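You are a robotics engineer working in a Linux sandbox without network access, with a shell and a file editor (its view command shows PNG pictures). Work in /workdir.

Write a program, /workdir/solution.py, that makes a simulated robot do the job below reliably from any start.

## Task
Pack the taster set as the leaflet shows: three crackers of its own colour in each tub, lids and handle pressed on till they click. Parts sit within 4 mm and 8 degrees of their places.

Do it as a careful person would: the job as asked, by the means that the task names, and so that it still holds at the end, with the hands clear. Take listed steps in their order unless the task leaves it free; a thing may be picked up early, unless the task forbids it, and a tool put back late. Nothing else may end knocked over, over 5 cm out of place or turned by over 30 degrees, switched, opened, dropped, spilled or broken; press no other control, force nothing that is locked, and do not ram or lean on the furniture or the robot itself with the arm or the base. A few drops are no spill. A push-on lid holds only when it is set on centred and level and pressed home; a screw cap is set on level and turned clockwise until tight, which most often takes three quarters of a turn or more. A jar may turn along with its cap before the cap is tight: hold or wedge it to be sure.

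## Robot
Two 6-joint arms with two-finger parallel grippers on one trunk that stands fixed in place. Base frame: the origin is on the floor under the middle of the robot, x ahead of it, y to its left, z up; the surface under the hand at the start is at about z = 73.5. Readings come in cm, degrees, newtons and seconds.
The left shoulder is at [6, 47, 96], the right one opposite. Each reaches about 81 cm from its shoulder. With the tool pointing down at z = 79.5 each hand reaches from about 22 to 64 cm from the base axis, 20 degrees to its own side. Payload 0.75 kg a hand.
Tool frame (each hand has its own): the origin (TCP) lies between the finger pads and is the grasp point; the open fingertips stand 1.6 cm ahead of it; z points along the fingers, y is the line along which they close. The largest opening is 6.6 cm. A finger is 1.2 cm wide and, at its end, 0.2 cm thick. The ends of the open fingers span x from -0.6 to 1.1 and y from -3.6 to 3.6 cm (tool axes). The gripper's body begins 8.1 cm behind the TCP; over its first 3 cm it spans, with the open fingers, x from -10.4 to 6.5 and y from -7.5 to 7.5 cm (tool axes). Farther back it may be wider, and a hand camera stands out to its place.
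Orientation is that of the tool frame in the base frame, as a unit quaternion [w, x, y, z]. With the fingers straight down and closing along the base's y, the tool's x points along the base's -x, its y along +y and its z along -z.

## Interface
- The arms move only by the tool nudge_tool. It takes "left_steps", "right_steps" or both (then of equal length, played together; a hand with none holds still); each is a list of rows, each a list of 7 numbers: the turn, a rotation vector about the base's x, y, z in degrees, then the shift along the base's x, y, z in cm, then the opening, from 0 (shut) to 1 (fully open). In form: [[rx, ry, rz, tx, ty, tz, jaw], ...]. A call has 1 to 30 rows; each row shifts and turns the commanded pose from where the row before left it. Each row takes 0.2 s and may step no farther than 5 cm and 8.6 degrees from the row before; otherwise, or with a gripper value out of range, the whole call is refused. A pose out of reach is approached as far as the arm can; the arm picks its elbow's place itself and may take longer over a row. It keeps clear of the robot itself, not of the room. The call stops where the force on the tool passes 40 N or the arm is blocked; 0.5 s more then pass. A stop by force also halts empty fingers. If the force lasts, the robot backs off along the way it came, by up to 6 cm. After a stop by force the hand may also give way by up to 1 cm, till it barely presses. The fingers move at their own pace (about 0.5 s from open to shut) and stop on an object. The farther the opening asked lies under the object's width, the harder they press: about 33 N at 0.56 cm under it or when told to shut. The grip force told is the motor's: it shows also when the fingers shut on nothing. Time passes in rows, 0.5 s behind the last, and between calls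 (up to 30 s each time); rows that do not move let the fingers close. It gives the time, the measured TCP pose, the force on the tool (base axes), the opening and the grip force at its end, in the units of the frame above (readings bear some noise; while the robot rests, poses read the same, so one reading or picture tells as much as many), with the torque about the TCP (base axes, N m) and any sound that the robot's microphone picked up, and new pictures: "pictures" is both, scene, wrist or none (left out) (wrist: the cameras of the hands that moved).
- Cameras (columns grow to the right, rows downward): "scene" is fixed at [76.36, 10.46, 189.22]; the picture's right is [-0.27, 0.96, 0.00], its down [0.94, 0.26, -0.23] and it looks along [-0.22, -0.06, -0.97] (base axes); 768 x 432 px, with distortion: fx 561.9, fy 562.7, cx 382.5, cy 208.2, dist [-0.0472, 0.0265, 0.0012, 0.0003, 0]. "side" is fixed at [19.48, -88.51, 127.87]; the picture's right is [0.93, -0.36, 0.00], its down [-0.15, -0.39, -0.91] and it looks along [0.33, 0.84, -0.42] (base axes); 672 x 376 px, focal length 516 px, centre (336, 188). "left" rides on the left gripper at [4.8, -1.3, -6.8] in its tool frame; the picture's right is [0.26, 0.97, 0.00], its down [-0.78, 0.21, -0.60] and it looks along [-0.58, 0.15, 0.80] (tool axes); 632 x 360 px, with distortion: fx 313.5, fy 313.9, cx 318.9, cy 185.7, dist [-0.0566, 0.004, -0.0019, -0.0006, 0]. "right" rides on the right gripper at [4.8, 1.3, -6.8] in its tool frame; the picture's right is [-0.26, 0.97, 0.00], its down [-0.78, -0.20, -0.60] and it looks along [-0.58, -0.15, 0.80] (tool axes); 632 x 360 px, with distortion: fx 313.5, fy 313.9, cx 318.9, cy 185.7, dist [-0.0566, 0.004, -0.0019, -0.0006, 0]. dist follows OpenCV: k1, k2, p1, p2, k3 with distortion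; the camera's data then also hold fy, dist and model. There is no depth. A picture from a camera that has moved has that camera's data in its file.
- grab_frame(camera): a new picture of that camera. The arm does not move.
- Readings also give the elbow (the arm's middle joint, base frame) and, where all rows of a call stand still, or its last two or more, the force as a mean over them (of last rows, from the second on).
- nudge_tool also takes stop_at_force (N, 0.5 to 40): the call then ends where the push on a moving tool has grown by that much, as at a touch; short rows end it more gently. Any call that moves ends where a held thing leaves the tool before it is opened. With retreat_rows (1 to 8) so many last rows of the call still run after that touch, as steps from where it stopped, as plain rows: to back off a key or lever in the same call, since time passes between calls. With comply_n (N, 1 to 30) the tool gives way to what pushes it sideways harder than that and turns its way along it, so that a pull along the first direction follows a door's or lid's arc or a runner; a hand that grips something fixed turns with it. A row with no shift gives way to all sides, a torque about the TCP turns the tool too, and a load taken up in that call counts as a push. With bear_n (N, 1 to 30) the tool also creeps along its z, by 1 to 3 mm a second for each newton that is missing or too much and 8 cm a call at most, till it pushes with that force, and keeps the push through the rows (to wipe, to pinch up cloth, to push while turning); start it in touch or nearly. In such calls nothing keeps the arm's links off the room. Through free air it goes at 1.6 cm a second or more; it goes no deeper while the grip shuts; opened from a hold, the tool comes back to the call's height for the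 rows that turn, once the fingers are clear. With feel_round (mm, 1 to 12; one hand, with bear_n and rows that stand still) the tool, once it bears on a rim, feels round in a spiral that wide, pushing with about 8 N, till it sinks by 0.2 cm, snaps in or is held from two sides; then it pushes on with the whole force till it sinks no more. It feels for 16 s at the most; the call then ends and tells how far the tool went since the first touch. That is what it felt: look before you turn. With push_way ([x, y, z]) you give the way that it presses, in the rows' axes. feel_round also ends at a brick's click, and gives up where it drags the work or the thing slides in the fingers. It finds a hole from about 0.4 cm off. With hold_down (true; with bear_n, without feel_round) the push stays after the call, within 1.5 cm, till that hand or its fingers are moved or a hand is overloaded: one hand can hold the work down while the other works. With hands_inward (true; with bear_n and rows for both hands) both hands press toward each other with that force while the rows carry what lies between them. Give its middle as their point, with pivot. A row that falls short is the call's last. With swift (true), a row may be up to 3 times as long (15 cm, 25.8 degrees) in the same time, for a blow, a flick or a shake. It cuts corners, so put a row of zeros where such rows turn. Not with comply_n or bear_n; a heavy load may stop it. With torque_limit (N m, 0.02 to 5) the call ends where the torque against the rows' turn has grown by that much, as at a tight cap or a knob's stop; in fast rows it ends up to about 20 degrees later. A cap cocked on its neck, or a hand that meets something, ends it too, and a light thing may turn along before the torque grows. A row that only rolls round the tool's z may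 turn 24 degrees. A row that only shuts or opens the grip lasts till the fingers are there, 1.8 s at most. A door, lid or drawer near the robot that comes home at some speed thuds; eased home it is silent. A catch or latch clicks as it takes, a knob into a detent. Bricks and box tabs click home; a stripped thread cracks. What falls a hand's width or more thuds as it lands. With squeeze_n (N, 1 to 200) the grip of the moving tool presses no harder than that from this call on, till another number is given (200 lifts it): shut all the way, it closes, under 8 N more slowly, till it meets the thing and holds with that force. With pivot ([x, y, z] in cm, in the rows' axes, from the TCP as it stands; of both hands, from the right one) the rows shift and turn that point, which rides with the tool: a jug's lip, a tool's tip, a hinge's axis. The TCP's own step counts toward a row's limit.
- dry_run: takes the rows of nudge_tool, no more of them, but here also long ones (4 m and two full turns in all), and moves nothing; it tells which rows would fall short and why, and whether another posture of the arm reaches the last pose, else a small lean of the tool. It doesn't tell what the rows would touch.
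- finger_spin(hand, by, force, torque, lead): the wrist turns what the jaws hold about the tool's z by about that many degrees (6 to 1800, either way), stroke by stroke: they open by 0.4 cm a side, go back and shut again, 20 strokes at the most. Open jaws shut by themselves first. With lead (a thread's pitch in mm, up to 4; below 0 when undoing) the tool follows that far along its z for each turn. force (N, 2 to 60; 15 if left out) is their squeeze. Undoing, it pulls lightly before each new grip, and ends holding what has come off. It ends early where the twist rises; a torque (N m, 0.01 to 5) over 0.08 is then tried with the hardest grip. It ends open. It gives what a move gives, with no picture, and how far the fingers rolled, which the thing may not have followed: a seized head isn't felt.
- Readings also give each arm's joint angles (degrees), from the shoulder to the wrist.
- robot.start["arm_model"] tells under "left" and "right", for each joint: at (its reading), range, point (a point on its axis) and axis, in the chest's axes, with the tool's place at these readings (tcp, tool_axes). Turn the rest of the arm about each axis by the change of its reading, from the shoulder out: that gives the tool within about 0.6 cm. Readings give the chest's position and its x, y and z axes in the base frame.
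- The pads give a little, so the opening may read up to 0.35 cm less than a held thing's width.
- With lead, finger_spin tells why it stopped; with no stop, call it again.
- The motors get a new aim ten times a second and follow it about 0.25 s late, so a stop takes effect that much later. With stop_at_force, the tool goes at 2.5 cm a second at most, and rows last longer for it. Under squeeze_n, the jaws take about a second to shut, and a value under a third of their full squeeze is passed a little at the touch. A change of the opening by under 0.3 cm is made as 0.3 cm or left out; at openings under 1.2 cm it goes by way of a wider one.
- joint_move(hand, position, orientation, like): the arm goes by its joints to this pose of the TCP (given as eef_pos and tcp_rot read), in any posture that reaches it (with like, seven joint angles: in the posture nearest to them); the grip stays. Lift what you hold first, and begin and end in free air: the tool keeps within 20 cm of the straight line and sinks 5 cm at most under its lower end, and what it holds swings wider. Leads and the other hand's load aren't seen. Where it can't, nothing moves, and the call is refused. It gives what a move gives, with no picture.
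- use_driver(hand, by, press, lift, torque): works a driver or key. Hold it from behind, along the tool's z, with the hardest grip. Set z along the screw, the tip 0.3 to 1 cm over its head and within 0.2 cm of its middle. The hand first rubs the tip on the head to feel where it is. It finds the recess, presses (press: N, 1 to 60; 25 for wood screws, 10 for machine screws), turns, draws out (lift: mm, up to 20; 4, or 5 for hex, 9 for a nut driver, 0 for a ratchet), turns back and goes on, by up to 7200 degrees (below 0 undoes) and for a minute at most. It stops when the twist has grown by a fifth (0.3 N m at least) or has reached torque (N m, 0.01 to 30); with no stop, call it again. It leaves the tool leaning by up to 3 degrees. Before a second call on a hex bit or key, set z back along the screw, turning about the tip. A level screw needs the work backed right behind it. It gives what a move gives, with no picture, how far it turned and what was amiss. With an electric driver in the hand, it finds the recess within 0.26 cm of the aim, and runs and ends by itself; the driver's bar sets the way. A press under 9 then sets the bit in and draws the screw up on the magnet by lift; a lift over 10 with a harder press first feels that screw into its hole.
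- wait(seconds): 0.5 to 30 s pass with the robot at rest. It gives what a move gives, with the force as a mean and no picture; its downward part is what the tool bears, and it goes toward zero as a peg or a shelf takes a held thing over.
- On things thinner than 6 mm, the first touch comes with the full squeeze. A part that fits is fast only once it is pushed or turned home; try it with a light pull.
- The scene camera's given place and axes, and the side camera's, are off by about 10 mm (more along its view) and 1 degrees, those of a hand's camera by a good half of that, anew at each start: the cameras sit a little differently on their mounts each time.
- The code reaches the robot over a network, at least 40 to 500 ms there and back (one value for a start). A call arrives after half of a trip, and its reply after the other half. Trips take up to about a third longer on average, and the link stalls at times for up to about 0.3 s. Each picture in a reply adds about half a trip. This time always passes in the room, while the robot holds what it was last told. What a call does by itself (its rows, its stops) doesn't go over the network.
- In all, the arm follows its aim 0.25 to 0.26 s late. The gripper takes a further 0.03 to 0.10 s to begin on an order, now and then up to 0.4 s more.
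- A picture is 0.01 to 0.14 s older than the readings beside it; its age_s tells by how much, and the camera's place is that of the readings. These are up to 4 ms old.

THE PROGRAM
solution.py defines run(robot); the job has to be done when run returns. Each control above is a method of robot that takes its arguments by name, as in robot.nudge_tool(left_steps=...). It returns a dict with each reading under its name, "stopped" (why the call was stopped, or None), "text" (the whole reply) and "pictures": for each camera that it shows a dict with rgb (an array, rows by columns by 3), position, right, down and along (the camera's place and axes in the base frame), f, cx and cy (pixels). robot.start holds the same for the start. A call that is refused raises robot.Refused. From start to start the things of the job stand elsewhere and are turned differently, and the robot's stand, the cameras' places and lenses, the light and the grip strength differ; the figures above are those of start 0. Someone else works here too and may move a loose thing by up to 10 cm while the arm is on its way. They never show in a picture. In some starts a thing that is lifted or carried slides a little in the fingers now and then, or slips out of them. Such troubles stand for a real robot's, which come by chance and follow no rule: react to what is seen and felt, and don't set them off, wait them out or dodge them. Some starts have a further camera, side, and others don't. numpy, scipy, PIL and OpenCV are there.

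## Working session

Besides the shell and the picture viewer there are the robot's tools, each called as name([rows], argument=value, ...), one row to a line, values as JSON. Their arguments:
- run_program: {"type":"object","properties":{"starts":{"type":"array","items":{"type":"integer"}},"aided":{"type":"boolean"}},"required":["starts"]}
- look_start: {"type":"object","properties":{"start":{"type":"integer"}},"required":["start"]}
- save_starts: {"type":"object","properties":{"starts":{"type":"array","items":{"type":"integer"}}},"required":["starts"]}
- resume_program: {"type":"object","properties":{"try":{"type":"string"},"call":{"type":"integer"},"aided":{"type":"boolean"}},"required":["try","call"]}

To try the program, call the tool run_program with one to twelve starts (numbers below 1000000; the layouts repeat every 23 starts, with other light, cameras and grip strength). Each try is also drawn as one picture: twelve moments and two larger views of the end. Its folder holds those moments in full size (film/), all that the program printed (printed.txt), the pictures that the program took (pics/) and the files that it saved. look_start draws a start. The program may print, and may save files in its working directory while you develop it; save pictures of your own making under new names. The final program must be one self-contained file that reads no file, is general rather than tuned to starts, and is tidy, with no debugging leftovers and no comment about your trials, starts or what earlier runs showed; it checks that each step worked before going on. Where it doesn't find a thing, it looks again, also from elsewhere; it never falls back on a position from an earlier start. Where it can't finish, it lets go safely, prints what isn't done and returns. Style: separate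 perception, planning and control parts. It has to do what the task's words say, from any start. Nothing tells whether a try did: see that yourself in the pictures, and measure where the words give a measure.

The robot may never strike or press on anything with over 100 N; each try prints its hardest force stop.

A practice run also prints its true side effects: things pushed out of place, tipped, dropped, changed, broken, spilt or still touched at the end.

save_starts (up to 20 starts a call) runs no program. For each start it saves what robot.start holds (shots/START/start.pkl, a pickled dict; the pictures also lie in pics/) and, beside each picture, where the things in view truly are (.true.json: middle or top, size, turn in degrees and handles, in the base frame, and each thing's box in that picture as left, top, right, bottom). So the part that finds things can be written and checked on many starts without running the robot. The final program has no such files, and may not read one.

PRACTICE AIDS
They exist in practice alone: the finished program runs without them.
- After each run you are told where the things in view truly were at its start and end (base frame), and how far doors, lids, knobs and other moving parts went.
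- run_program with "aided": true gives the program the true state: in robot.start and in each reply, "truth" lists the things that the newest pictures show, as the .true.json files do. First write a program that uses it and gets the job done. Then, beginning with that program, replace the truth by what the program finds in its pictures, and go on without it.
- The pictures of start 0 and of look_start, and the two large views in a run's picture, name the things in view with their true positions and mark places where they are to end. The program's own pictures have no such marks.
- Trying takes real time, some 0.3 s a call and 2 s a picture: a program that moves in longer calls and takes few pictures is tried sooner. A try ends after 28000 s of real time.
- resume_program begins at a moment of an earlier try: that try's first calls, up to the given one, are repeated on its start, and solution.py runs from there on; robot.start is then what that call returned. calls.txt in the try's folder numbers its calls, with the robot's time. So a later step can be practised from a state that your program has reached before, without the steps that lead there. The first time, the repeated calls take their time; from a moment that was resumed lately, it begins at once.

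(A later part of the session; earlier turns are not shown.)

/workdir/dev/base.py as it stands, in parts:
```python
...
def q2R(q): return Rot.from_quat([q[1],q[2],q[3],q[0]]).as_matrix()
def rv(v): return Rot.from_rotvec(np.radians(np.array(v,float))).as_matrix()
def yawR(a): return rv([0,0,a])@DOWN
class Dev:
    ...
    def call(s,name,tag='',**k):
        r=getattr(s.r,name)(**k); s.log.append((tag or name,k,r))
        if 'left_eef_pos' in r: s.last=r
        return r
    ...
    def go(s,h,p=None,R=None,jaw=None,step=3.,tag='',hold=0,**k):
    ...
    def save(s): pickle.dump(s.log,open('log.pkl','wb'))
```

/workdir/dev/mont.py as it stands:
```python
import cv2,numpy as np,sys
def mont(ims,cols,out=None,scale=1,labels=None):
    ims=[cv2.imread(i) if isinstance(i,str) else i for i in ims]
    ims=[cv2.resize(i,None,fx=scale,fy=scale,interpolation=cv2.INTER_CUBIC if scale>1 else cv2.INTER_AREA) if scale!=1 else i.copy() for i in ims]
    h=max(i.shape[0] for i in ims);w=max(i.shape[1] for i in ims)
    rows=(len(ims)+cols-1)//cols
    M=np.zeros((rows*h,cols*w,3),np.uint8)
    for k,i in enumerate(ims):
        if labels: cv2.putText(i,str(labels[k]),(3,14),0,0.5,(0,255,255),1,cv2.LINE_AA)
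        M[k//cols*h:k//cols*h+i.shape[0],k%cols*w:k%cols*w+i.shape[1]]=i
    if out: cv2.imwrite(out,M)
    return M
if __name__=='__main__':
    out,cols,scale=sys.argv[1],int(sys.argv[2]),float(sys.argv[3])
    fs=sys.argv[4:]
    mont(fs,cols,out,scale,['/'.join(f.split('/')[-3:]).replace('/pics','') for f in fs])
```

run_program(starts=[0], aided=true)

```text
start 0: the program ran to its end; ended at 37 s after 22 calls; force stops 0; side effects: none; picture: runs/003_start0/film.png
truly, at the start (base frame, cm): pink tub carrier middle [59.4, 6.0, 74.7], turned 86.0 degrees; green taster tub middle [62.2, -13.9, 77.1], turned 137.0 degrees; green wheel cracker middle [51.0, 42.8, 74.7], turned -126.0 degrees; green wheel cracker middle [58.2, 32.0, 74.7], turned 147.0 degrees; green wheel cracker middle [61.0, 49.7, 74.7], turned -81.0 degrees; orange taster tub middle [52.7, -31.6, 77.1], turned 73.0 degrees; orange wheel cracker middle [52.9, 31.5, 74.7], turned -90.0 degrees; orange wheel cracker middle [55.7, 49.0, 74.7], turned 93.0 degrees; orange wheel cracker middle [62.7, 38.6, 74.7], turned 77.0 degrees; red taster tub middle [38.0, -17.9, 77.1], turned 106.0 degrees; red wheel cracker middle [50.2, 47.8, 74.7], turned 90.0 degrees; red wheel cracker middle [57.3, 38.0, 74.7], turned -8.0 degrees; red wheel cracker middle [61.8, 43.9, 74.7], turned 179.0 degrees; green taster lid middle [72.2, -38.7, 74.1], turned -146.0 degrees; orange taster lid middle [46.1, -12.6, 74.1], turned -84.0 degrees; red taster lid middle [63.5, -26.7, 74.1], turned 80.0 degrees
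truly, at the end (base frame, cm): pink tub carrier middle [59.4, 6.0, 74.7], turned 86.0 degrees; green taster tub middle [62.2, -13.9, 77.1], turned 137.0 degrees; green wheel cracker middle [51.0, 42.8, 74.7], turned -126.0 degrees; green wheel cracker middle [58.2, 32.0, 74.7], turned 147.0 degrees; green wheel cracker middle [61.0, 49.7, 74.7], turned -81.0 degrees; orange taster tub middle [52.7, -31.6, 77.1], turned 73.0 degrees; orange wheel cracker middle [52.9, 31.5, 74.7], turned -90.0 degrees; orange wheel cracker middle [55.7, 49.0, 74.7], turned 93.0 degrees; orange wheel cracker middle [62.7, 38.6, 74.7], turned 77.0 degrees; red taster tub middle [38.0, -17.9, 77.1], turned 106.0 degrees; red wheel cracker middle [50.2, 47.8, 74.7], turned 90.0 degrees; red wheel cracker middle [57.3, 38.0, 74.7], turned -8.0 degrees; red wheel cracker middle [61.8, 43.9, 74.7], turned 179.0 degrees; green taster lid middle [72.2, -38.7, 74.1], turned -146.0 degrees; orange taster lid middle [46.1, -12.6, 74.1], turned -84.0 degrees; red taster lid middle [63.5, -26.7, 74.1], turned 80.0 degrees
])
2 leaf right cmd [ 52.   0. 104.] err [-7.86 -3.46 -2.1 ] rot [ 1.07 11.25 -4.57] F [-4.8, -6.8, -1.5] w 6.6 0.1 t 3.8  
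3 leaf right cmd [ 66.   8. 101.] err [-21.82 -11.42   0.76] rot [ 1.24 16.25 -4.42] F [-4.4, -5.9, -0.6] w 6.6 0.0 t 4.6  
4 leaf right cmd [ 66.  -6. 101.] err [-21.52 -11.49   0.21] rot [ 0.71 16.87 -4.93] F [11.5, 11.1, 3.4] w 6.6 0.1 t 6.3  
5 leaf right cmd [64.  2. 95.] err [-21.85 -11.94   0.86] rot [ 0.29 15.66 -5.04] F [-10.3, -12.9, -3.8] w 6.6 0.1 t 7.7  
6 car right cmd [53.  5. 92.] err [-21.51 -11.67   1.32] rot [-0.53 14.96 -4.92] F [1.2, 0.2, 2.8] w 6.6 0.2 t 9.1  
7 car right cmd [53.  5. 83.] err [-21.64 -11.88   1.44] rot [-1.15 15.37 -5.14] F [1.2, 1.3, 4.4] w 6.6 0.0 t 10.3  
8 car right cmd [53.  5. 83.] err [-21.63 -11.86   1.32] rot [-1.15 15.37 -5.03] F [1.8, 1.2, 2.9] w 3.3 0.0 t 11.7  
9 car right cmd [53.  5. 83.] err [-21.62 -11.85   1.28] rot [-1.04 15.39 -5.14] F [1.8, 1.1, 4.2] w 0.0 25.6 t 13.1  
taken dict_keys(['stopped', 'text', 'taken', 'truth', 'pictures'])
11  right cmd [53.  5. 92.] err [-21.81 -12.01  -0.47] rot [-2.81 16.83 -5.23] F [1.6, 0.3, -6.0] w 6.6 0.1 t 14.4  
12 tub right cmd [ 38.  -17.9  92. ] err [-21.57 -11.41   1.38] rot [-0.94 15.51 -5.03] F [5.4, 6.7, -1.1] w 6.6 0.1 t 16.9  
13 tub right cmd [ 38.  -17.9  85. ] err [-21.63 -11.66   1.76] rot [-0.8  15.3  -5.03] F [1.8, 0.2, 5.1] w 6.6 0.1 t 18.1  
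14  right cmd [ 38.  -17.9  92. ] err [-21.88 -11.84   0.96] rot [-1.45 16.04 -5.02] F [0.2, -0.3, -6.2] w 6.6 0.0 t 19.3  
15 lid right cmd [ 63.5 -26.7  92. ] err [-22.15 -11.54   1.17] rot [-0.64 16.01 -5.02] F [-9.9, -1.5, -2.4] w 6.6 0.0 t 21.7  
16 lid right cmd [ 63.5 -26.7  80. ] err [-21.78 -11.59   1.53] rot [-0.83 15.63 -4.8 ] F [1.9, 1.1, 4.4] w 6.6 0.0 t 23.1  
17  right cmd [ 63.5 -26.7  95. ] err [-21.94 -11.6    0.28] rot [-1.   17.24 -4.66] F [1.1, 0.9, -6.4] w 6.6 0.1 t 24.7  
18  right cmd [ 25. -45. 100.] err [-21.74 -11.24   1.16] rot [ 0.36 15.3  -4.8 ] F [-1.7, 5.8, -4.5] w 6.6 0.1 t 28.2  
19 crack left cmd [55. 38. 90.] err [-0.34  0.1   0.05] rot [-0.35 -0.08  0.64] F [-14.1, 2.5, -1.9] w 6.6 0.0 t 30.8  
20 crack left cmd [57.3 38.  81. ] err [-0.71 -0.08  0.02] rot [-0.29  0.49 -0.05] F [-12.3, 1.9, 2.9] w 6.6 0.0 t 32.2  
21  left cmd [ 57.3  38.  100. ] err [-0.03 -0.15 -1.14] rot [-0.23  1.06 -0.06] F [-3.5, 0.8, -5.6] w 6.6 0.0 t 34.2  
22  left cmd [ 25.  45. 100.] err [ 0.37 -0.18  0.43] rot [-0.53 -0.64 -0.06] F [6.6, -2.0, 2.1] w 6.6 0.0 t 37.2
```

```bash
cd /workdir; ls runs/003_start0 runs/003_start0/pics; cat runs/003_start0/calls.txt | head -30; cut -c1-300 runs/003_start0/printed.txt | sed -n 2,30p; python3 - <<'EOF'
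import pickle
L=pickle.load(open('runs/003_start0/log.pkl','rb'))
for i in (2,3): print(L[i][2]['text']); print()
print(L[10][2].keys(), L[10][2]['text'])
EOF
```

```text
runs/003_start0:
calls.txt
film
film.png
log.pkl
pics
printed.txt
solution.py

runs/003_start0/pics:
000_left.json
000_left.png
000_right.json
000_right.png
000_scene.json
000_scene.png
000_side.json
000_side.png
001_scene.json
001_scene.png
002_right.json
002_right.png
003_right.json
003_right.png
004_right.json
004_right.png
005_right.json
005_right.png
007_right.json
007_right.png
008_right.json
008_right.png
009_right.json
009_right.png
010_right.json
010_right.png
012_side.json
012_side.png
014_right.json
014_right.png
015_right.json
015_right.png
015_scene.json
015_scene.png
017_right.json
017_right.png
018_right.json
018_right.png
022_left.json
022_left.png
024_left.json
024_left.png
026_scene.json
026_scene.png
1 2.2 s nudge_tool
2 3.8 s nudge_tool
3 4.6 s nudge_tool
4 6.3 s nudge_tool
5 7.7 s nudge_tool
6 9.1 s nudge_tool
7 10.3 s nudge_tool
8 11.7 s nudge_tool
9 13.1 s nudge_tool
10 13.2 s grab_frame
11 14.4 s nudge_tool
12 16.9 s nudge_tool
13 18.1 s nudge_tool
14 19.3 s nudge_tool
15 21.7 s nudge_tool
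16 23.1 s nudge_tool
17 24.7 s nudge_tool
18 28.2 s nudge_tool
19 30.8 s nudge_tool
20 32.2 s nudge_tool
21 34.2 s nudge_tool
22 37.2 s nudge_tool
1  left cmd [ 28.  45. 100.] err [ 0.24 -0.2   0.46] rot [-0.23 -0.46 -0.23] F [6.6, -0.9, 1.8] w 6.6 0.0 t 2.2  
clock: 2.2
left_eef_pos: [28.24, 44.8, 100.46]
left_tcp_rot: [0.004, 0.002, 1.0, -0.002]
left_force: [6.6, -0.9, 1.8]
left_wrist_torque: [0.04, -0.31, 0.0]
left_gripper_width: 6.6
left_grasp_force: 0.0
left_joint angles: [5.5, -25.1, 0.0, 125.2, 0.2, 79.5, 5.3]
left_elbow: [-1.31, 47.69, 125.71]
right_eef_pos: [34.28, -8.0, 99.1]
right_tcp_rot: [-0.005, -0.003, 1.0, -0.007]
right_force: [2.4, 3.1, 2.0]
right_wrist_torque: [-0.26, 0.11, 0.0]
right_gripper_width: 6.6
right_grasp_force: 0.0
right_joint angles: [54.0, 26.1, 0.0, 66.3, 0.0, 88.6, 53.7]
right_elbow: [16.9, -31.99, 120.29]
left joints allow a turn about the tool's z of: [180.0, -170.0]
chest position: [-0.01, -0.0, 96.0]
chest axes: [[1.0, 0.0, 0.0], [0.0, 1.0, 0.0], [0.0, 0.0, 1.0]]
dict_keys(['stopped', 'text', 'clock', 'left_eef_pos', 'left_tcp_rot', 'left_force', 'left_wrist_torque', 'left_gripper_width', 'left_grasp_force', 'left_joint angles', 'left_elbow', 'right_eef_pos', 'right_tcp_rot', 'right_force', 'right_wrist_torque', 'right_gripper_width', 'right_grasp_force', 'r
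2 leaf right cmd [ 52.   0. 104.] err [-7.86 -3.46 -2.1 ] rot [ 1.07 11.25 -4.57] F [-4.8, -6.8, -1.5] w 6.6 0.1 t 3.8  
3 leaf right cmd [ 66.   8. 101.] err [-21.82 -11.42   0.76] rot [ 1.24 16.25 -4.42] F [-4.4, -5.9, -0.6] w 6.6 0.0 t 4.6  
4 leaf right cmd [ 66.  -6. 101.] err [-21.52 -11.49   0.21] rot [ 0.71 16.87 -4.93] F [11.5, 11.1, 3.4] w 6.6 0.1 t 6.3  
5 leaf right cmd [64.  2. 95.] err [-21.85 -11.94   0.86] rot [ 0.29 15.66 -5.04] F [-10.3, -12.9, -3.8] w 6.6 0.1 t 7.7  
6 car right cmd [53.  5. 92.] err [-21.51 -11.67   1.32] rot [-0.53 14.96 -4.92] F [1.2, 0.2, 2.8] w 6.6 0.2 t 9.1  
7 car right cmd [53.  5. 83.] err [-21.64 -11.88   1.44] rot [-1.15 15.37 -5.14] F [1.2, 1.3, 4.4] w 6.6 0.0 t 10.3  
8 car right cmd [53.  5. 83.] err [-21.63 -11.86   1.32] rot [-1.15 15.37 -5.03] F [1.8, 1.2, 2.9] w 3.3 0.0 t 11.7  
clock: 3.8
left_eef_pos: [28.07, 44.8, 100.41]
left_tcp_rot: [0.003, 0.002, 1.0, -0.002]
left_force: [8.3, -1.2, 1.1]
left_wrist_torque: [0.06, -0.29, 0.01]
left_gripper_width: 6.6
left_grasp_force: 0.0
left_joint angles: [5.5, -25.3, 0.0, 125.4, 0.2, 79.6, 5.2]
left_elbow: [-1.39, 47.71, 125.7]
right_eef_pos: [44.14, -3.46, 101.9]
right_tcp_rot: [0.119, -0.063, 0.991, -0.012]
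right_force: [-4.8, -6.8, -1.5]
right_wrist_torque: [0.32, -0.12, 0.09]
right_gripper_width: 6.6
right_grasp_force: 0.1
right_joint angles: [52.6, 52.2, 0.0, 14.9, -11.5, 104.5, 41.6]
right_elbow: [22.61, -25.32, 109.71]
right hand out of reach, approached as far as the arm can: row 5 (row 5: the arm is stretched; short by 3.1 cm and 4.0 degrees)
right joints allow a turn about the tool's z of: [130.0, -210.0]
chest position: [-0.01, -0.0, 96.0]
chest axes: [[1.0, 0.0, 0.0], [0.0, 1.0, 0.0], [0.0, 0.0, 1.0]]

clock: 4.6
left_eef_pos: [28.05, 44.8, 100.4]
left_tcp_rot: [0.003, 0.002, 1.0, -0.002]
left_force: [7.5, -1.2, 1.0]
left_wrist_torque: [0.06, -0.3, 0.02]
left_gripper_width: 6.6
left_grasp_force: 0.0
left_joint angles: [5.5, -25.3, 0.0, 125.5, 0.2, 79.6, 5.2]
left_elbow: [-1.39, 47.71, 125.7]
right_eef_pos: [44.18, -3.42, 101.76]
right_tcp_rot: [0.119, -0.064, 0.991, -0.012]
right_force: [-4.4, -5.9, -0.6]
right_wrist_torque: [0.29, -0.15, 0.09]
right_gripper_width: 6.6
right_grasp_force: 0.0
right_joint angles: [52.6, 52.7, 0.0, 14.3, -11.5, 104.8, 41.5]
right_elbow: [22.68, -25.2, 109.41]
right hand out of reach, approached as far as the arm can: row 1 (row 1: the arm is stretched; short by 2.7 cm and 1.0 degrees)
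right joints allow a turn about the tool's z of: [130.0, -210.0]
chest position: [-0.01, -0.0, 96.0]
chest axes: [[1.0, 0.0, 0.0], [0.0, 1.0, 0.0], [0.0, 0.0, 1.0]]

dict_keys(['stopped', 'text', 'taken', 'truth', 'pictures']) taken
```

View /workdir/runs/003_start0/film.png

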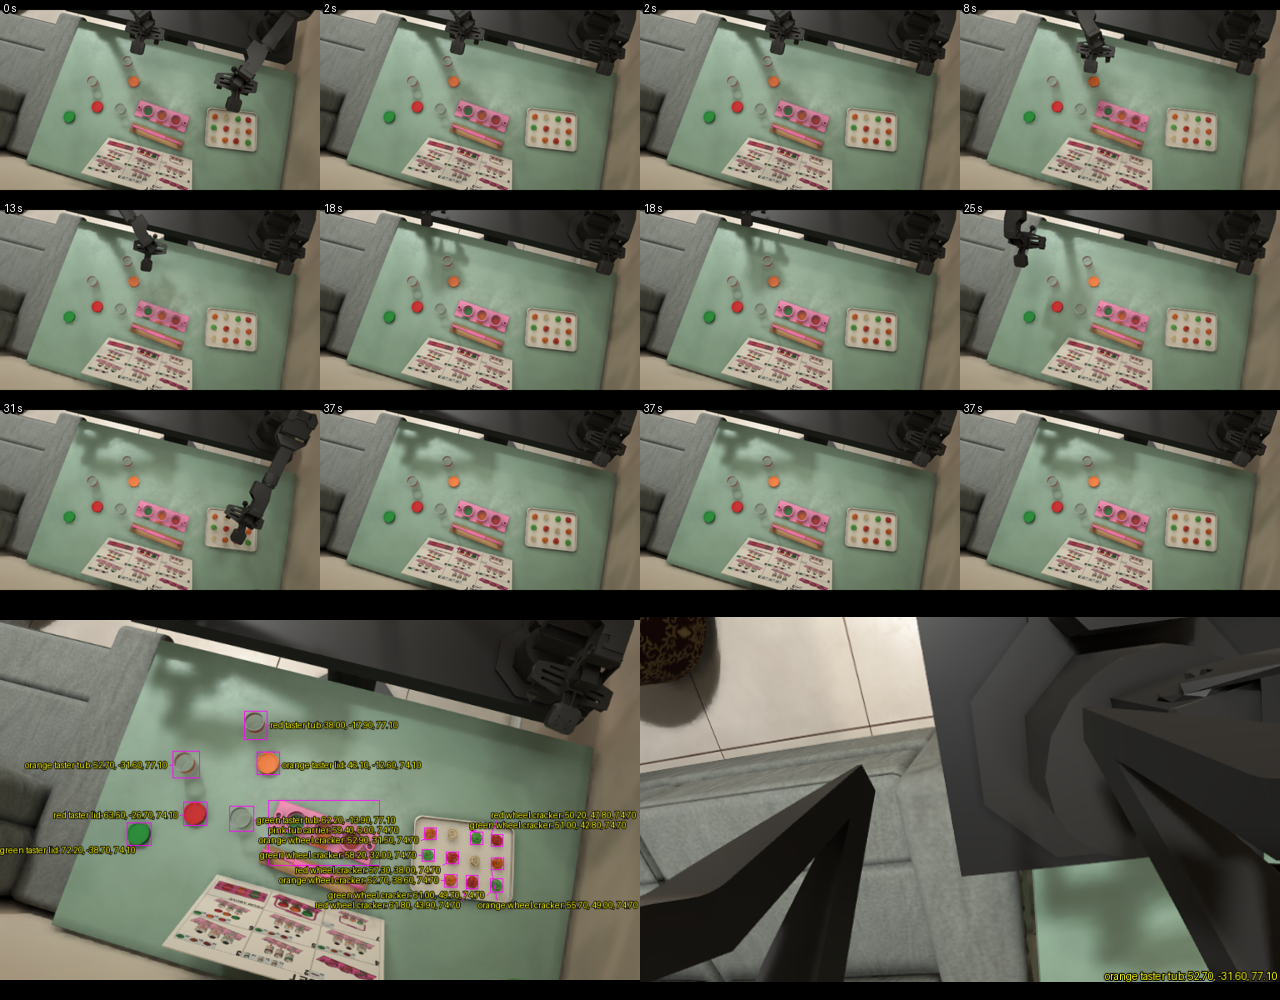

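```bash
cd /workdir; cat > dev/kin.py <<'EOF'
import numpy as np
from scipy.spatial.transform import Rotation as Rot
UPPER=np.hypot(30.,6.); UOFF=np.arctan2(6.,30.); FORE=30.; HAND=19.98
SH={'left':np.array([6.,47,96]),'right':np.array([6.,-47,96])}
def Rz(a): c,s=np.cos(a),np.sin(a); return np.array([[c,-s,0],[s,c,0],[0,0,1]])
def Ry(a): c,s=np.cos(a),np.sin(a); return np.array([[c,0,s],[0,1,0],[-s,0,c]])
def Rx(a): c,s=np.cos(a),np.sin(a); return np.array([[1,0,0],[0,c,-s],[0,s,c]])
def fk(h,q):
    # q: 6 radians, unmirrored
    A=Rz(q[0])@Ry(q[1]); e=SH[h]+A@[6,0,30.]
    B=A@Ry(q[2]); w=e+B@[0,0,FORE]
    R=B@Rz(q[3])@Ry(q[4])@Rz(q[5])
    return w+R@[0,0,HAND],R
def readq(h,a):
    q=np.radians([a[0],a[1],a[3],a[4],a[5],a[6]])
    return q*([-1,1,1,-1,1,-1] if h=='left' else 1)
def ik(h,p,R,q6=None):
    w=p-R[:,2]*HAND-SH[h]
    r=np.hypot(w[0],w[1]); D=np.hypot(r,w[2])
    c=(D*D-UPPER**2-FORE**2)/(2*UPPER*FORE)
    if abs(c)>1: return None
    b=np.arccos(c)
    q0=np.arctan2(w[1],w[0])
    q1=np.arctan2(r,w[2])-np.arctan2(FORE*np.sin(b),UPPER+FORE*np.cos(b))-UOFF
    q2=b+UOFF
    M=(Rz(q0)@Ry(q1+q2)).T@R
    q4=np.arccos(np.clip(M[2,2],-1,1)); q3=np.arctan2(M[1,2],M[0,2]); q5=np.arctan2(M[2,1],-M[2,0])
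    return np.array([q0,q1,q2,q3,q4,q5])
EOF
python3 - <<'EOF'
import sys; sys.path.insert(0,'dev')
from kin import *; from base import *
L=pickle.load(open('runs/003_start0/log.pkl','rb'))
for t,k,r in L:
    if 'clock' not in r: continue
    for h in ('left','right'):
        q=readq(h,r[h+'_joint angles']); p,R=fk(h,q)
        Rr=q2R(r[h+'_tcp_rot'])
        if h+'_steps' in k or t=='start':print(h,p-r[h+'_eef_pos'],np.degrees(Rot.from_matrix(R@Rr.T).as_rotvec()),np.degrees(q),np.degrees(ik(h,np.array(r[h+'_eef_pos']),Rr)-q))
EOF
```

```text
left [ 0.04 -0.06 -0.04] [ 0.03  0.06 -0.07] [-23.3  15.   82.2  -0.1  83.7 -23.1] [ 0.06 -0.18  0.18 -0.01 -0.07 -0.01]
right [ 0.05 -0.01 -0.04] [-0.01  0.02 -0.04] [54.  26.1 66.3  0.  88.6 53.7] [ 0.05 -0.07  0.03 -0.01  0.02  0.01]
left [ 0.03 -0.01  0.01] [-0.    0.08  0.06] [ -5.5 -25.1 125.2  -0.2  79.5  -5.3] [ 0.02 -0.12  0.11  0.01 -0.07  0.08]
right [0.02 0.02 0.01] [ 0.09 -0.01  0.03] [ 52.6  52.2  14.9 -11.5 104.5  41.6] [ 0.02 -0.22  0.46 -0.04 -0.15  0.06]
right [-0.01  0.01 -0.05] [-0.06  0.13 -0.04] [ 52.6  52.7  14.3 -11.5 104.8  41.5] [ 0.01 -0.84  1.6  -0.01 -0.87  0.12]
right [ 0.08 -0.01  0.02] [ 0.   -0.04  0.  ] [41.3 18.8 74.6 -9.7 77.6 35.6] [ 0.07 -0.08  0.16  0.01 -0.03  0.08]
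right [ 0.06  0.02 -0.04] [-0.04  0.03  0.07] [47.1 32.3 62.3 -3.7 83.1 40.4] [ 0.03 -0.18  0.24 -0.   -0.1   0.1 ]
right [ 0.05  0.05 -0.04] [0.   0.09 0.01] [52.7 32.6 67.9 12.  88.7 44.4] [ 0.04 -0.22  0.29 -0.06 -0.13  0.03]
right [ 0.03  0.02 -0.03] [-0.01  0.04  0.06] [52.7 38.2 75.8 12.3 76.2 41.8] [ 0.01 -0.13  0.15 -0.02 -0.08  0.07]
right [ 0.05  0.04 -0.01] [ 0.07 -0.03  0.  ] [52.7 38.3 75.8 12.3 76.  41.7] [ 0.02 -0.08  0.13 -0.02  0.01  0.04]
right [ 0.03  0.01 -0.02] [-0.04 -0.04  0.11] [52.7 38.3 75.9 12.3 75.9 41.7] [-0.01 -0.08  0.12  0.07 -0.06  0.06]
right [ 0.01 -0.   -0.06] [-0.05 -0.03  0.  ] [52.7 34.5 68.5 12.1 89.1 44.5] [-0.01 -0.05 -0.02  0.05  0.05 -0.01]
right [0.02 0.03 0.03] [0.03 0.03 0.08] [ 48.4 -16.6 134.   11.9  73.6  36.9] [ 0.01 -0.06  0.11 -0.02 -0.07  0.09]
right [0.04 0.05 0.02] [ 0.04 -0.04  0.08] [ 48.2  -8.3 141.4  13.3  58.   33. ] [-0.03 -0.05  0.12  0.02 -0.02  0.04]
right [ 0.02  0.05 -0.  ] [ 0.03  0.06 -0.01] [ 48.2 -16.6 135.1  12.   73.3  36.6] [ 0.01 -0.11  0.08 -0.07  0.    0.04]
right [-0.   -0.01 -0.05] [-0.1   0.1   0.09] [12.1 15.7 95.7  3.3 84.4  4.3] [-0.03 -0.11  0.03  0.09 -0.04  0.02]
right [ 0.06 -0.   -0.01] [ 0.07 -0.08 -0.01] [ 12.   27.1 102.7   3.4  65.5   3. ] [ 0.04 -0.03  0.06 -0.04  0.07  0.07]
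right [ 0.02 -0.03 -0.03] [ 0.04  0.14 -0.03] [11.9 15.6 91.8  3.3 89.7  4.1] [ 0.08 -0.14  0.11 -0.05 -0.1   0.07]
right [ 0.   -0.    0.01] [0.11 0.01 0.06] [-75.3 -52.2 139.7 -14.6  97.3 -83.8] [ 0.03 -0.08  0.04 -0.01 -0.04  0.1 ]
left [ 0.04 -0.03  0.  ] [-0.15 -0.03 -0.09] [-10.2  31.2  75.3  -0.5  73.3   1.4] [-0.03 -0.04  0.07  0.15  0.03 -0.17]
left [ 0.05 -0.01  0.  ] [-0.08 -0.02 -0.03] [-10.   42.3  73.7  -0.5  64.4   2.3] [-0.03 -0.08  0.16  0.08 -0.04 -0.1 ]
left [ 0.01 -0.03 -0.03] [ 0.03  0.09 -0.17] [-10.   36.2  49.7  -0.4  95.2   2.2] [ 0.04 -0.15  0.22 -0.02 -0.16 -0.13]
left [0.05 0.   0.05] [0.07 0.08 0.02] [ -6.  -31.1 129.4  -0.4  81.1   6.1] [ 0.05 -0.14  0.19 -0.07 -0.13  0.08]
```

```bash
cd /workdir; sed -i 's/UPPER=np.hypot(30.,6.); UOFF=np.arctan2(6.,30.); FORE=30.; HAND=19.98/UPPER=np.hypot(30.,5.955); UOFF=np.arctan2(5.955,30.); FORE=30.; HAND=19.96/; s/A@\[6,0,30.\]/A@[5.955,0,30.]/' dev/kin.py
cat >> dev/kin.py <<'EOF'
def leanR(h,p,lean,yaw=0.):
    az=np.arctan2(p[1]-SH[h][1],p[0]-SH[h][0])
    return Rz(az+np.radians(yaw))@Ry(-np.radians(lean))@np.diag([-1.,1,-1])
def minlean(h,p,yaw=0,lim=59.3):
    for l in range(0,100):
        if np.linalg.norm(np.array(p)-leanR(h,p,l,yaw)[:,2]*HAND-SH[h])<lim: return l
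EOF
cat > dev/e2.py <<'EOF'
def run(robot):
    d=Dev(robot)
    def g(h,p,lean=0,yaw=0,**k):
        l=minlean(h,p,yaw); assert l is not None
        l=max(l,lean); k.setdefault('pictures','wrist')
        print('lean',l,end=' ')
        return d.go(h,p,leanR(h,p,l,yaw),**k)
    g('right',[30,-35,100],pictures='none')
    g('left',[50,22,102],20,15,tag='leaf')
    g('left',[64,14,100],40,25,tag='leaf')
    g('left',[68,12,98],50,25,tag='leaf')
    g('left',[60,18,96],20,0,tag='handle')
    g('left',[58,20,86],20,0,tag='handle')
    g('left',[60,21,80],20,-10,tag='handle')
    g('left',[56,22,92],20,0,pictures='none')
    g('left',[42,11,95],0,0,tag='car')
    g('left',[42,11,88],0,0,tag='car')
    g('left',[42,11,82],0,0,tag='car')
    g('left',[42,11,82],0,45,tag='car')
    g('left',[42,11,82],0,90,tag='car')
    g('left',[42,11,88],0,-45,tag='car')
    g('left',[42,11,88],20,0,tag='car')
    g('left',[42,11,88],40,0,tag='car')
    g('left',[38,15,82],0,0,tag='car')
    d.go('left',jaw=0.5,pictures='wrist',tag='car',hold=2)
    d.go('left',jaw=0.0,pictures='wrist',tag='car',hold=2)
    g('left',[42,20,90],0,0,jaw=1,pictures='none')
    g('left',[53,41,88],0,0,tag='crack')
    g('left',[53,41,80],0,0,tag='crack')
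    g('left',[38,22,92],0,0,pictures='none')
    g('right',[51.4,-13.9,92],0,0,tag='tub')
    g('right',[51.4,-13.9,85],0,0,tag='tub')
    g('right',[47,-18,85],0,0,tag='tub')
    g('right',[47,-18,92],0,0,pictures='none')
    g('right',[32.7,-27.1,86],0,0,tag='lid')
    g('right',[32.7,-27.1,79],0,0,tag='lid')
    g('right',[32.7,-20,92],0,0,pictures='none')
    # look at the other hand
    d.go('left',[32,8,92],yawR(0),pictures='none')
    d.go('right',[32,-8,92],rv([55,0,0])@yawR(90),pictures='wrist',tag='other')
    d.go('left',jaw=0.5,hold=2); d.call('grab_frame',camera='right')
    d.go('left',None,yawR(-90)); d.call('grab_frame',camera='right')
    d.go('left',jaw=1,hold=2); d.call('grab_frame',camera='right');d.call('grab_frame',camera='side')
    d.save()
EOF
cat dev/base.py dev/kin.py dev/e2.py > solution.py
```

```text
(no output)
```

run_program(starts=[20], aided=true)

```text
start 20: the program ran to its end; ended at 69 s after 39 calls; force stops 0; side effects: none; picture: runs/004_start20/film.png
truly, at the start (base frame, cm): pink tub carrier middle [42.5, 10.6, 74.7], turned 129.0 degrees; green taster tub middle [46.9, -40.7, 77.1], turned -33.0 degrees; green wheel cracker middle [49.2, 43.9, 74.7], turned -117.0 degrees; green wheel cracker middle [58.0, 34.4, 74.7], turned 155.0 degrees; green wheel cracker middle [58.1, 52.3, 74.7], turned -73.0 degrees; orange taster tub middle [68.5, -22.7, 77.1], turned -55.0 degrees; orange wheel cracker middle [52.8, 33.0, 74.7], turned -81.0 degrees; orange wheel cracker middle [53.0, 50.8, 74.7], turned 102.0 degrees; orange wheel cracker middle [61.5, 41.6, 74.7], turned 85.0 degrees; red taster tub middle [51.4, -13.9, 77.1], turned -127.0 degrees; red wheel cracker middle [47.7, 48.8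, 74.7], turned 99.0 degrees; red wheel cracker middle [56.1, 40.2, 74.7], turned 1.0 degrees; red wheel cracker middle [59.7, 46.7, 74.7], turned -172.0 degrees; green taster lid middle [59.2, -26.4, 74.1], turned 122.0 degrees; orange taster lid middle [63.5, -7.0, 74.1], turned -74.0 degrees; red taster lid middle [32.7, -27.1, 74.1], turned 110.0 degrees
truly, at the end (base frame, cm): pink tub carrier middle [42.5, 10.6, 74.7], turned 129.0 degrees; green taster tub middle [46.9, -40.7, 77.1], turned -33.0 degrees; green wheel cracker middle [49.2, 43.9, 74.7], turned -117.0 degrees; green wheel cracker middle [58.0, 34.4, 74.7], turned 155.0 degrees; green wheel cracker middle [58.1, 52.3, 74.7], turned -73.0 degrees; orange taster tub middle [68.5, -22.7, 77.1], turned -55.0 degrees; orange wheel cracker middle [52.8, 33.0, 74.7], turned -81.0 degrees; orange wheel cracker middle [53.0, 50.8, 74.7], turned 102.0 degrees; orange wheel cracker middle [61.5, 41.6, 74.7], turned 85.0 degrees; red taster tub middle [51.4, -13.9, 77.1], turned -127.0 degrees; red wheel cracker middle [47.7, 48.8, 74.7], turned 99.0 degrees; red wheel cracker middle [56.1, 40.2, 74.7], turned 1.0 degrees; red wheel cracker middle [59.7, 46.7, 74.7], turned -172.0 degrees; green taster lid middle [59.2, -26.4, 74.1], turned 122.0 degrees; orange taster lid middle [63.5, -7.0, 74.1], turned -74.0 degrees; red taster lid middle [32.7, -27.1, 74.1], turned 110.0 degrees
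53 -0.29] F [10.7, -10.2, -3.3] w 6.6 0.2 t 31.0  
lean 40 16 car left cmd [42. 11. 88.] err [-0.36  0.29 -0.95] rot [ 0.8   1.42 -0.63] F [8.0, -8.9, -4.7] w 6.6 0.1 t 32.4  
lean 0 17 car left cmd [38. 15. 82.] err [-0.41  0.46  0.1 ] rot [-0.44  0.43  0.08] F [-9.1, 7.9, 1.2] w 6.6 0.1 t 34.3  
18 car left cmd [38. 15. 82.] err [-0.37  0.44  0.05] rot [-0.23  0.34  0.08] F [-7.6, 7.4, 1.5] w 3.3 0.2 t 35.9  
19 car left cmd [38. 15. 82.] err [-0.41  0.41  0.07] rot [-0.1   0.66  0.08] F [-8.6, 6.8, 1.3] w 0.0 26.2 t 37.4  
lean 0 20  left cmd [42. 20. 90.] err [-0.38  0.36 -1.17] rot [0.43 1.67 0.14] F [1.1, -1.3, -6.2] w 6.54 0.1 t 39.0  
lean 0 21 crack left cmd [53. 41. 88.] err [-0.37  0.26  0.  ] rot [-0.44  0.26  0.17] F [-12.2, 2.5, 0.0] w 6.54 0.1 t 41.2  
lean 0 22 crack left cmd [53. 41. 80.] err [0.06 0.13 0.35] rot [-0.47 -0.2   0.05] F [1.7, -0.9, 4.0] w 6.54 0.2 t 42.6  
lean 0 23  left cmd [38. 22. 92.] err [-0.55  0.25 -1.  ] rot [ 0.41  1.55 -0.07] F [-0.4, -1.1, -7.4] w 6.54 0.1 t 45.3  
lean 0 24 tub right cmd [ 51.4 -13.9  92. ] err [-0.27 -0.31  0.21] rot [ 0.62  1.05 -0.35] F [-15.2, -10.8, -2.1] w 6.6 0.1 t 48.2  
lean 0 25 tub right cmd [ 51.4 -13.9  85. ] err [-0.11 -0.21  0.52] rot [ 0.84  0.76 -0.35] F [0.8, -0.6, 3.3] w 6.6 0.0 t 49.5  
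lean 0 26 tub right cmd [ 47. -18.  85.] err [-0.49 -0.26 -0.92] rot [-0.04  2.03  0.26] F [13.3, 9.4, -4.0] w 6.6 0.0 t 50.8  
lean 0 27  right cmd [ 47. -18.  92.] err [-0.56 -0.35 -1.22] rot [-0.15  2.36  0.37] F [1.9, 1.4, -6.6] w 6.6 0.1 t 52.2  
lean 0 28 lid right cmd [ 32.7 -27.1  86. ] err [-0.31 -0.36 -0.1 ] rot [ 0.15  1.74 -0.34] F [7.9, 5.1, -2.4] w 6.6 0.0 t 54.0  
lean 0 29 lid right cmd [ 32.7 -27.1  79. ] err [-0.08 -0.22  0.8 ] rot [0.83 0.76 0.03] F [1.2, 0.6, 3.8] w 6.6 0.0 t 55.4  
lean 0 30  right cmd [ 32.7 -20.   92. ] err [-0.31 -0.38 -0.51] rot [ 0.08  1.9  -0.25] F [1.5, 1.3, -5.4] w 6.6 0.1 t 57.1  
31  left cmd [32.  8. 92.] err [-0.38  0.44 -0.02] rot [ 0.11 -0.34 -0.23] F [-8.0, 10.7, -1.1] w 6.54 0.0 t 59.0  
32 other right cmd [32. -8. 92.] err [-0.23 -0.35  0.47] rot [-0.35  0.78  1.14] F [-2.9, -1.1, 3.2] w 6.6 0.1 t 61.7  
33  left cmd [32.  8. 92.] err [-0.33  0.35 -0.01] rot [ 0.46 -0.23 -0.11] F [-6.8, 10.1, -1.6] w 3.25 0.0 t 63.4  
35  left cmd [32.  8. 92.] err [-0.21  0.29 -0.07] rot [0.16 0.97 0.49] F [-7.7, 12.2, -1.4] w 3.25 0.3 t 66.9  
37  left cmd [32.  8. 92.] err [-0.2   0.27 -0.06] rot [0.08 1.05 0.16] F [-4.2, 7.1, -0.5] w 6.54 0.2 t 68.6
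```

```bash
cd /workdir; cat > dev/show.py <<'EOF'
import pickle,sys,cv2,numpy as np,glob
sys.path.insert(0,'/workdir/dev')
from mont import mont
def rundir(n): return sorted(glob.glob('/workdir/runs/%03d_*'%int(n)))[0]
def load(n): return pickle.load(open(rundir(n)+'/log.pkl','rb'))
if __name__=='__main__':
    L=load(sys.argv[1]); out,cols,scale=sys.argv[2],int(sys.argv[3]),float(sys.argv[4])
    ims=[];lab=[]
    for a in sys.argv[5:]:
        i=int(a.split(':')[0])
        for c,p in L[i][2].get('pictures',{}).items():
            if ':' in a and a.split(':')[1]!=c: continue
            ims.append(p['rgb'][...,::-1].copy()); lab.append(f'{i} {c} {L[i][0]}')
    mont(ims,cols,out,scale,lab)
EOF
python3 dev/show.py 4 v/a.png 1 2.2 3 4; python3 dev/show.py 4 v/b.png 2 1.3 5 6 7 9 10 11
```

```text
(no output)
```

View /workdir/v/a.png

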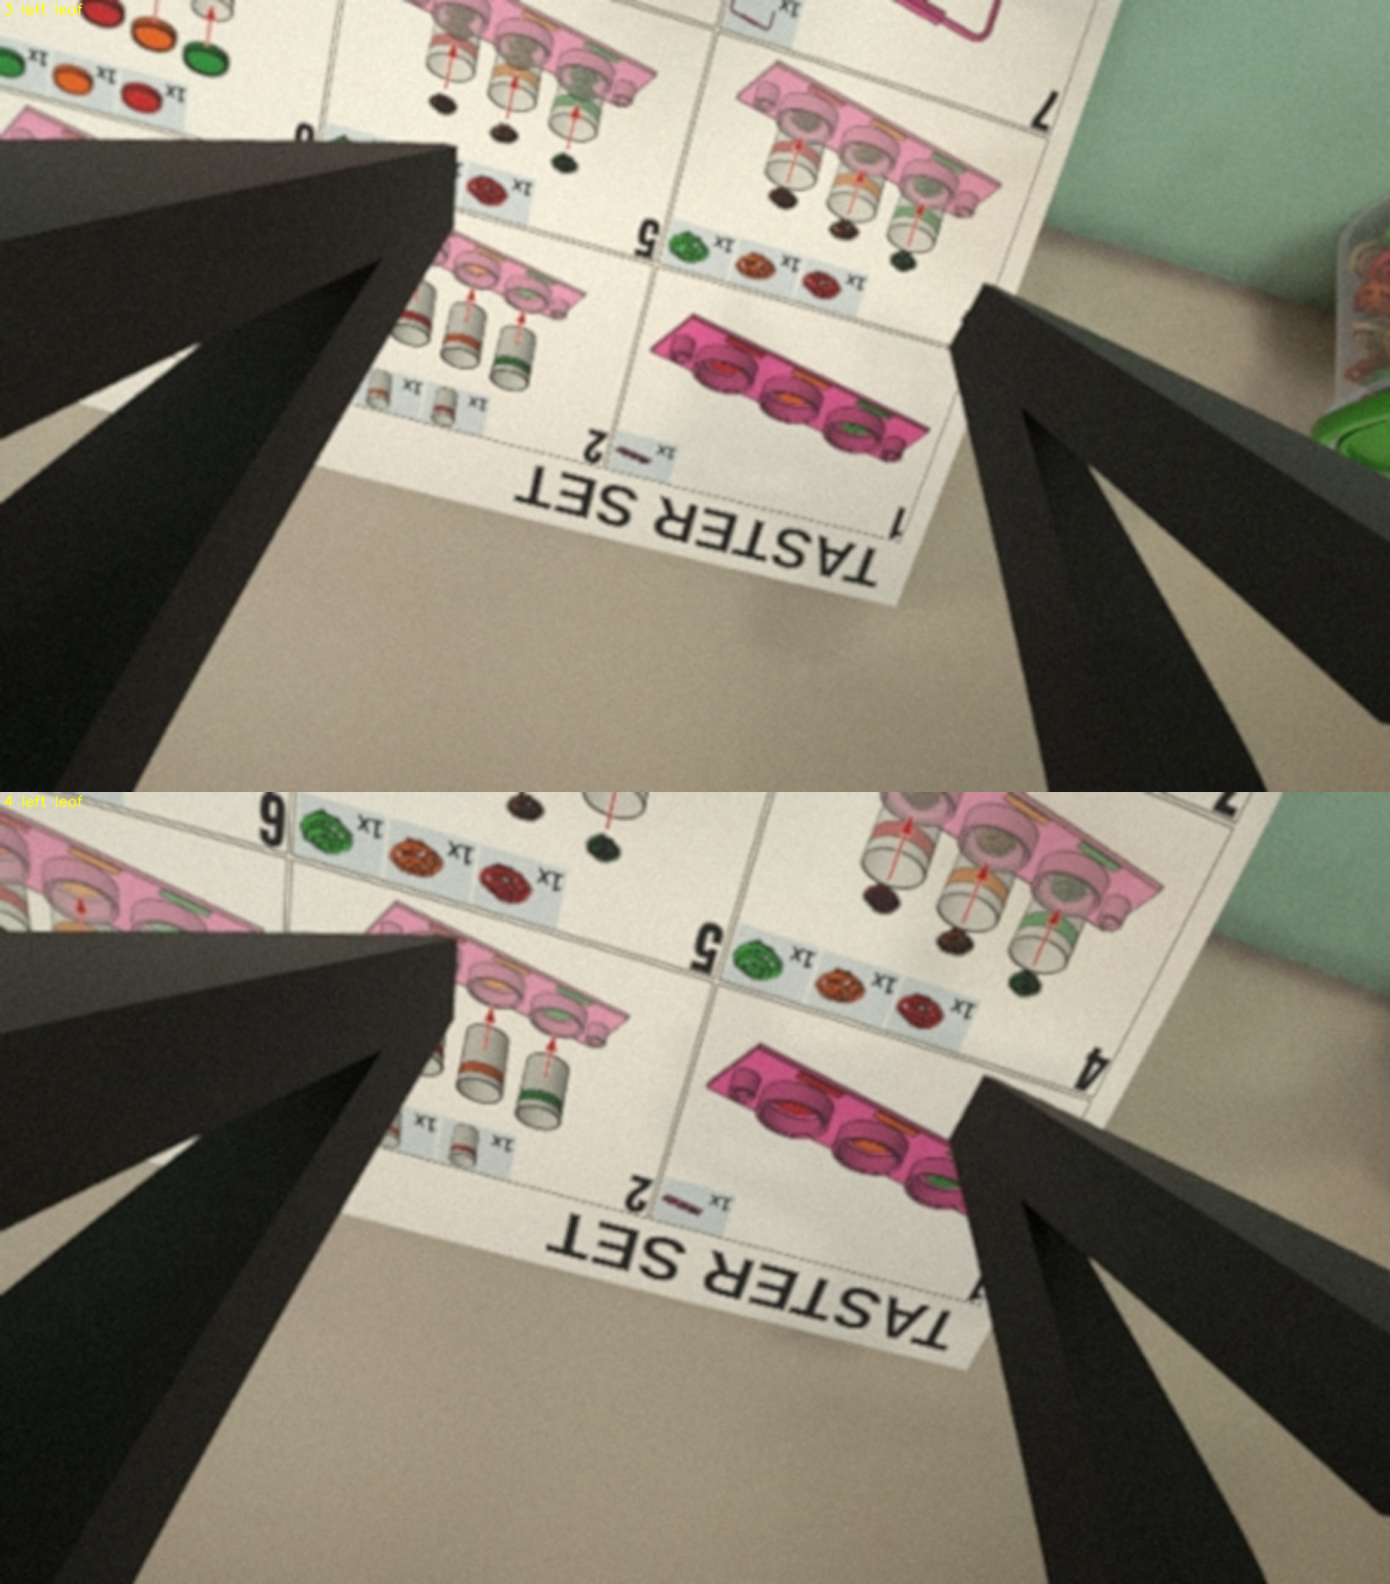

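View /workdir/v/b.png

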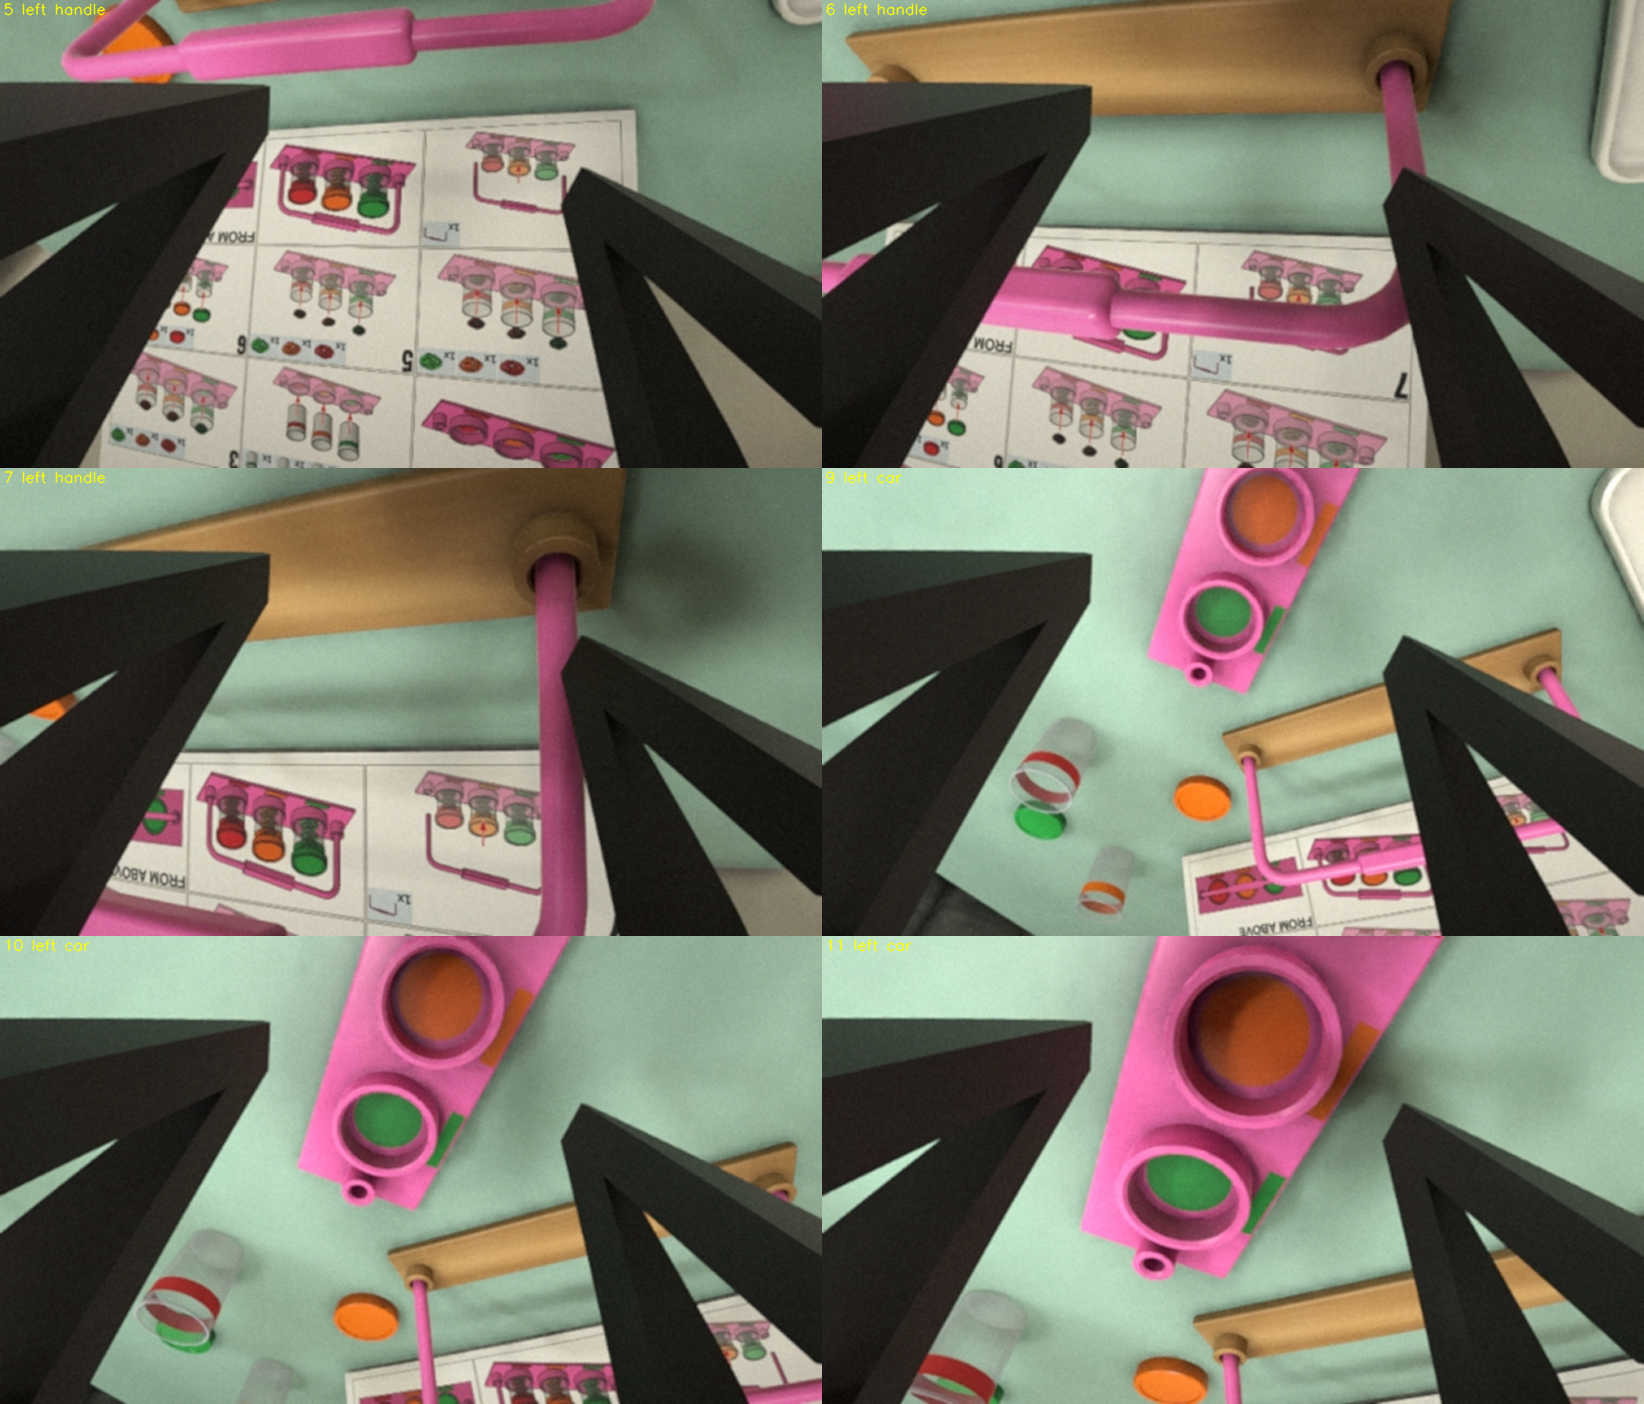

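```bash
cd /workdir; python3 dev/show.py 4 v/a.png 2 1.3 13 18 19 22 25 26 29 21; python3 dev/show.py 4 v/b.png 2 1.3 32 34 36 38 39 16
```

```text
(no output)
```

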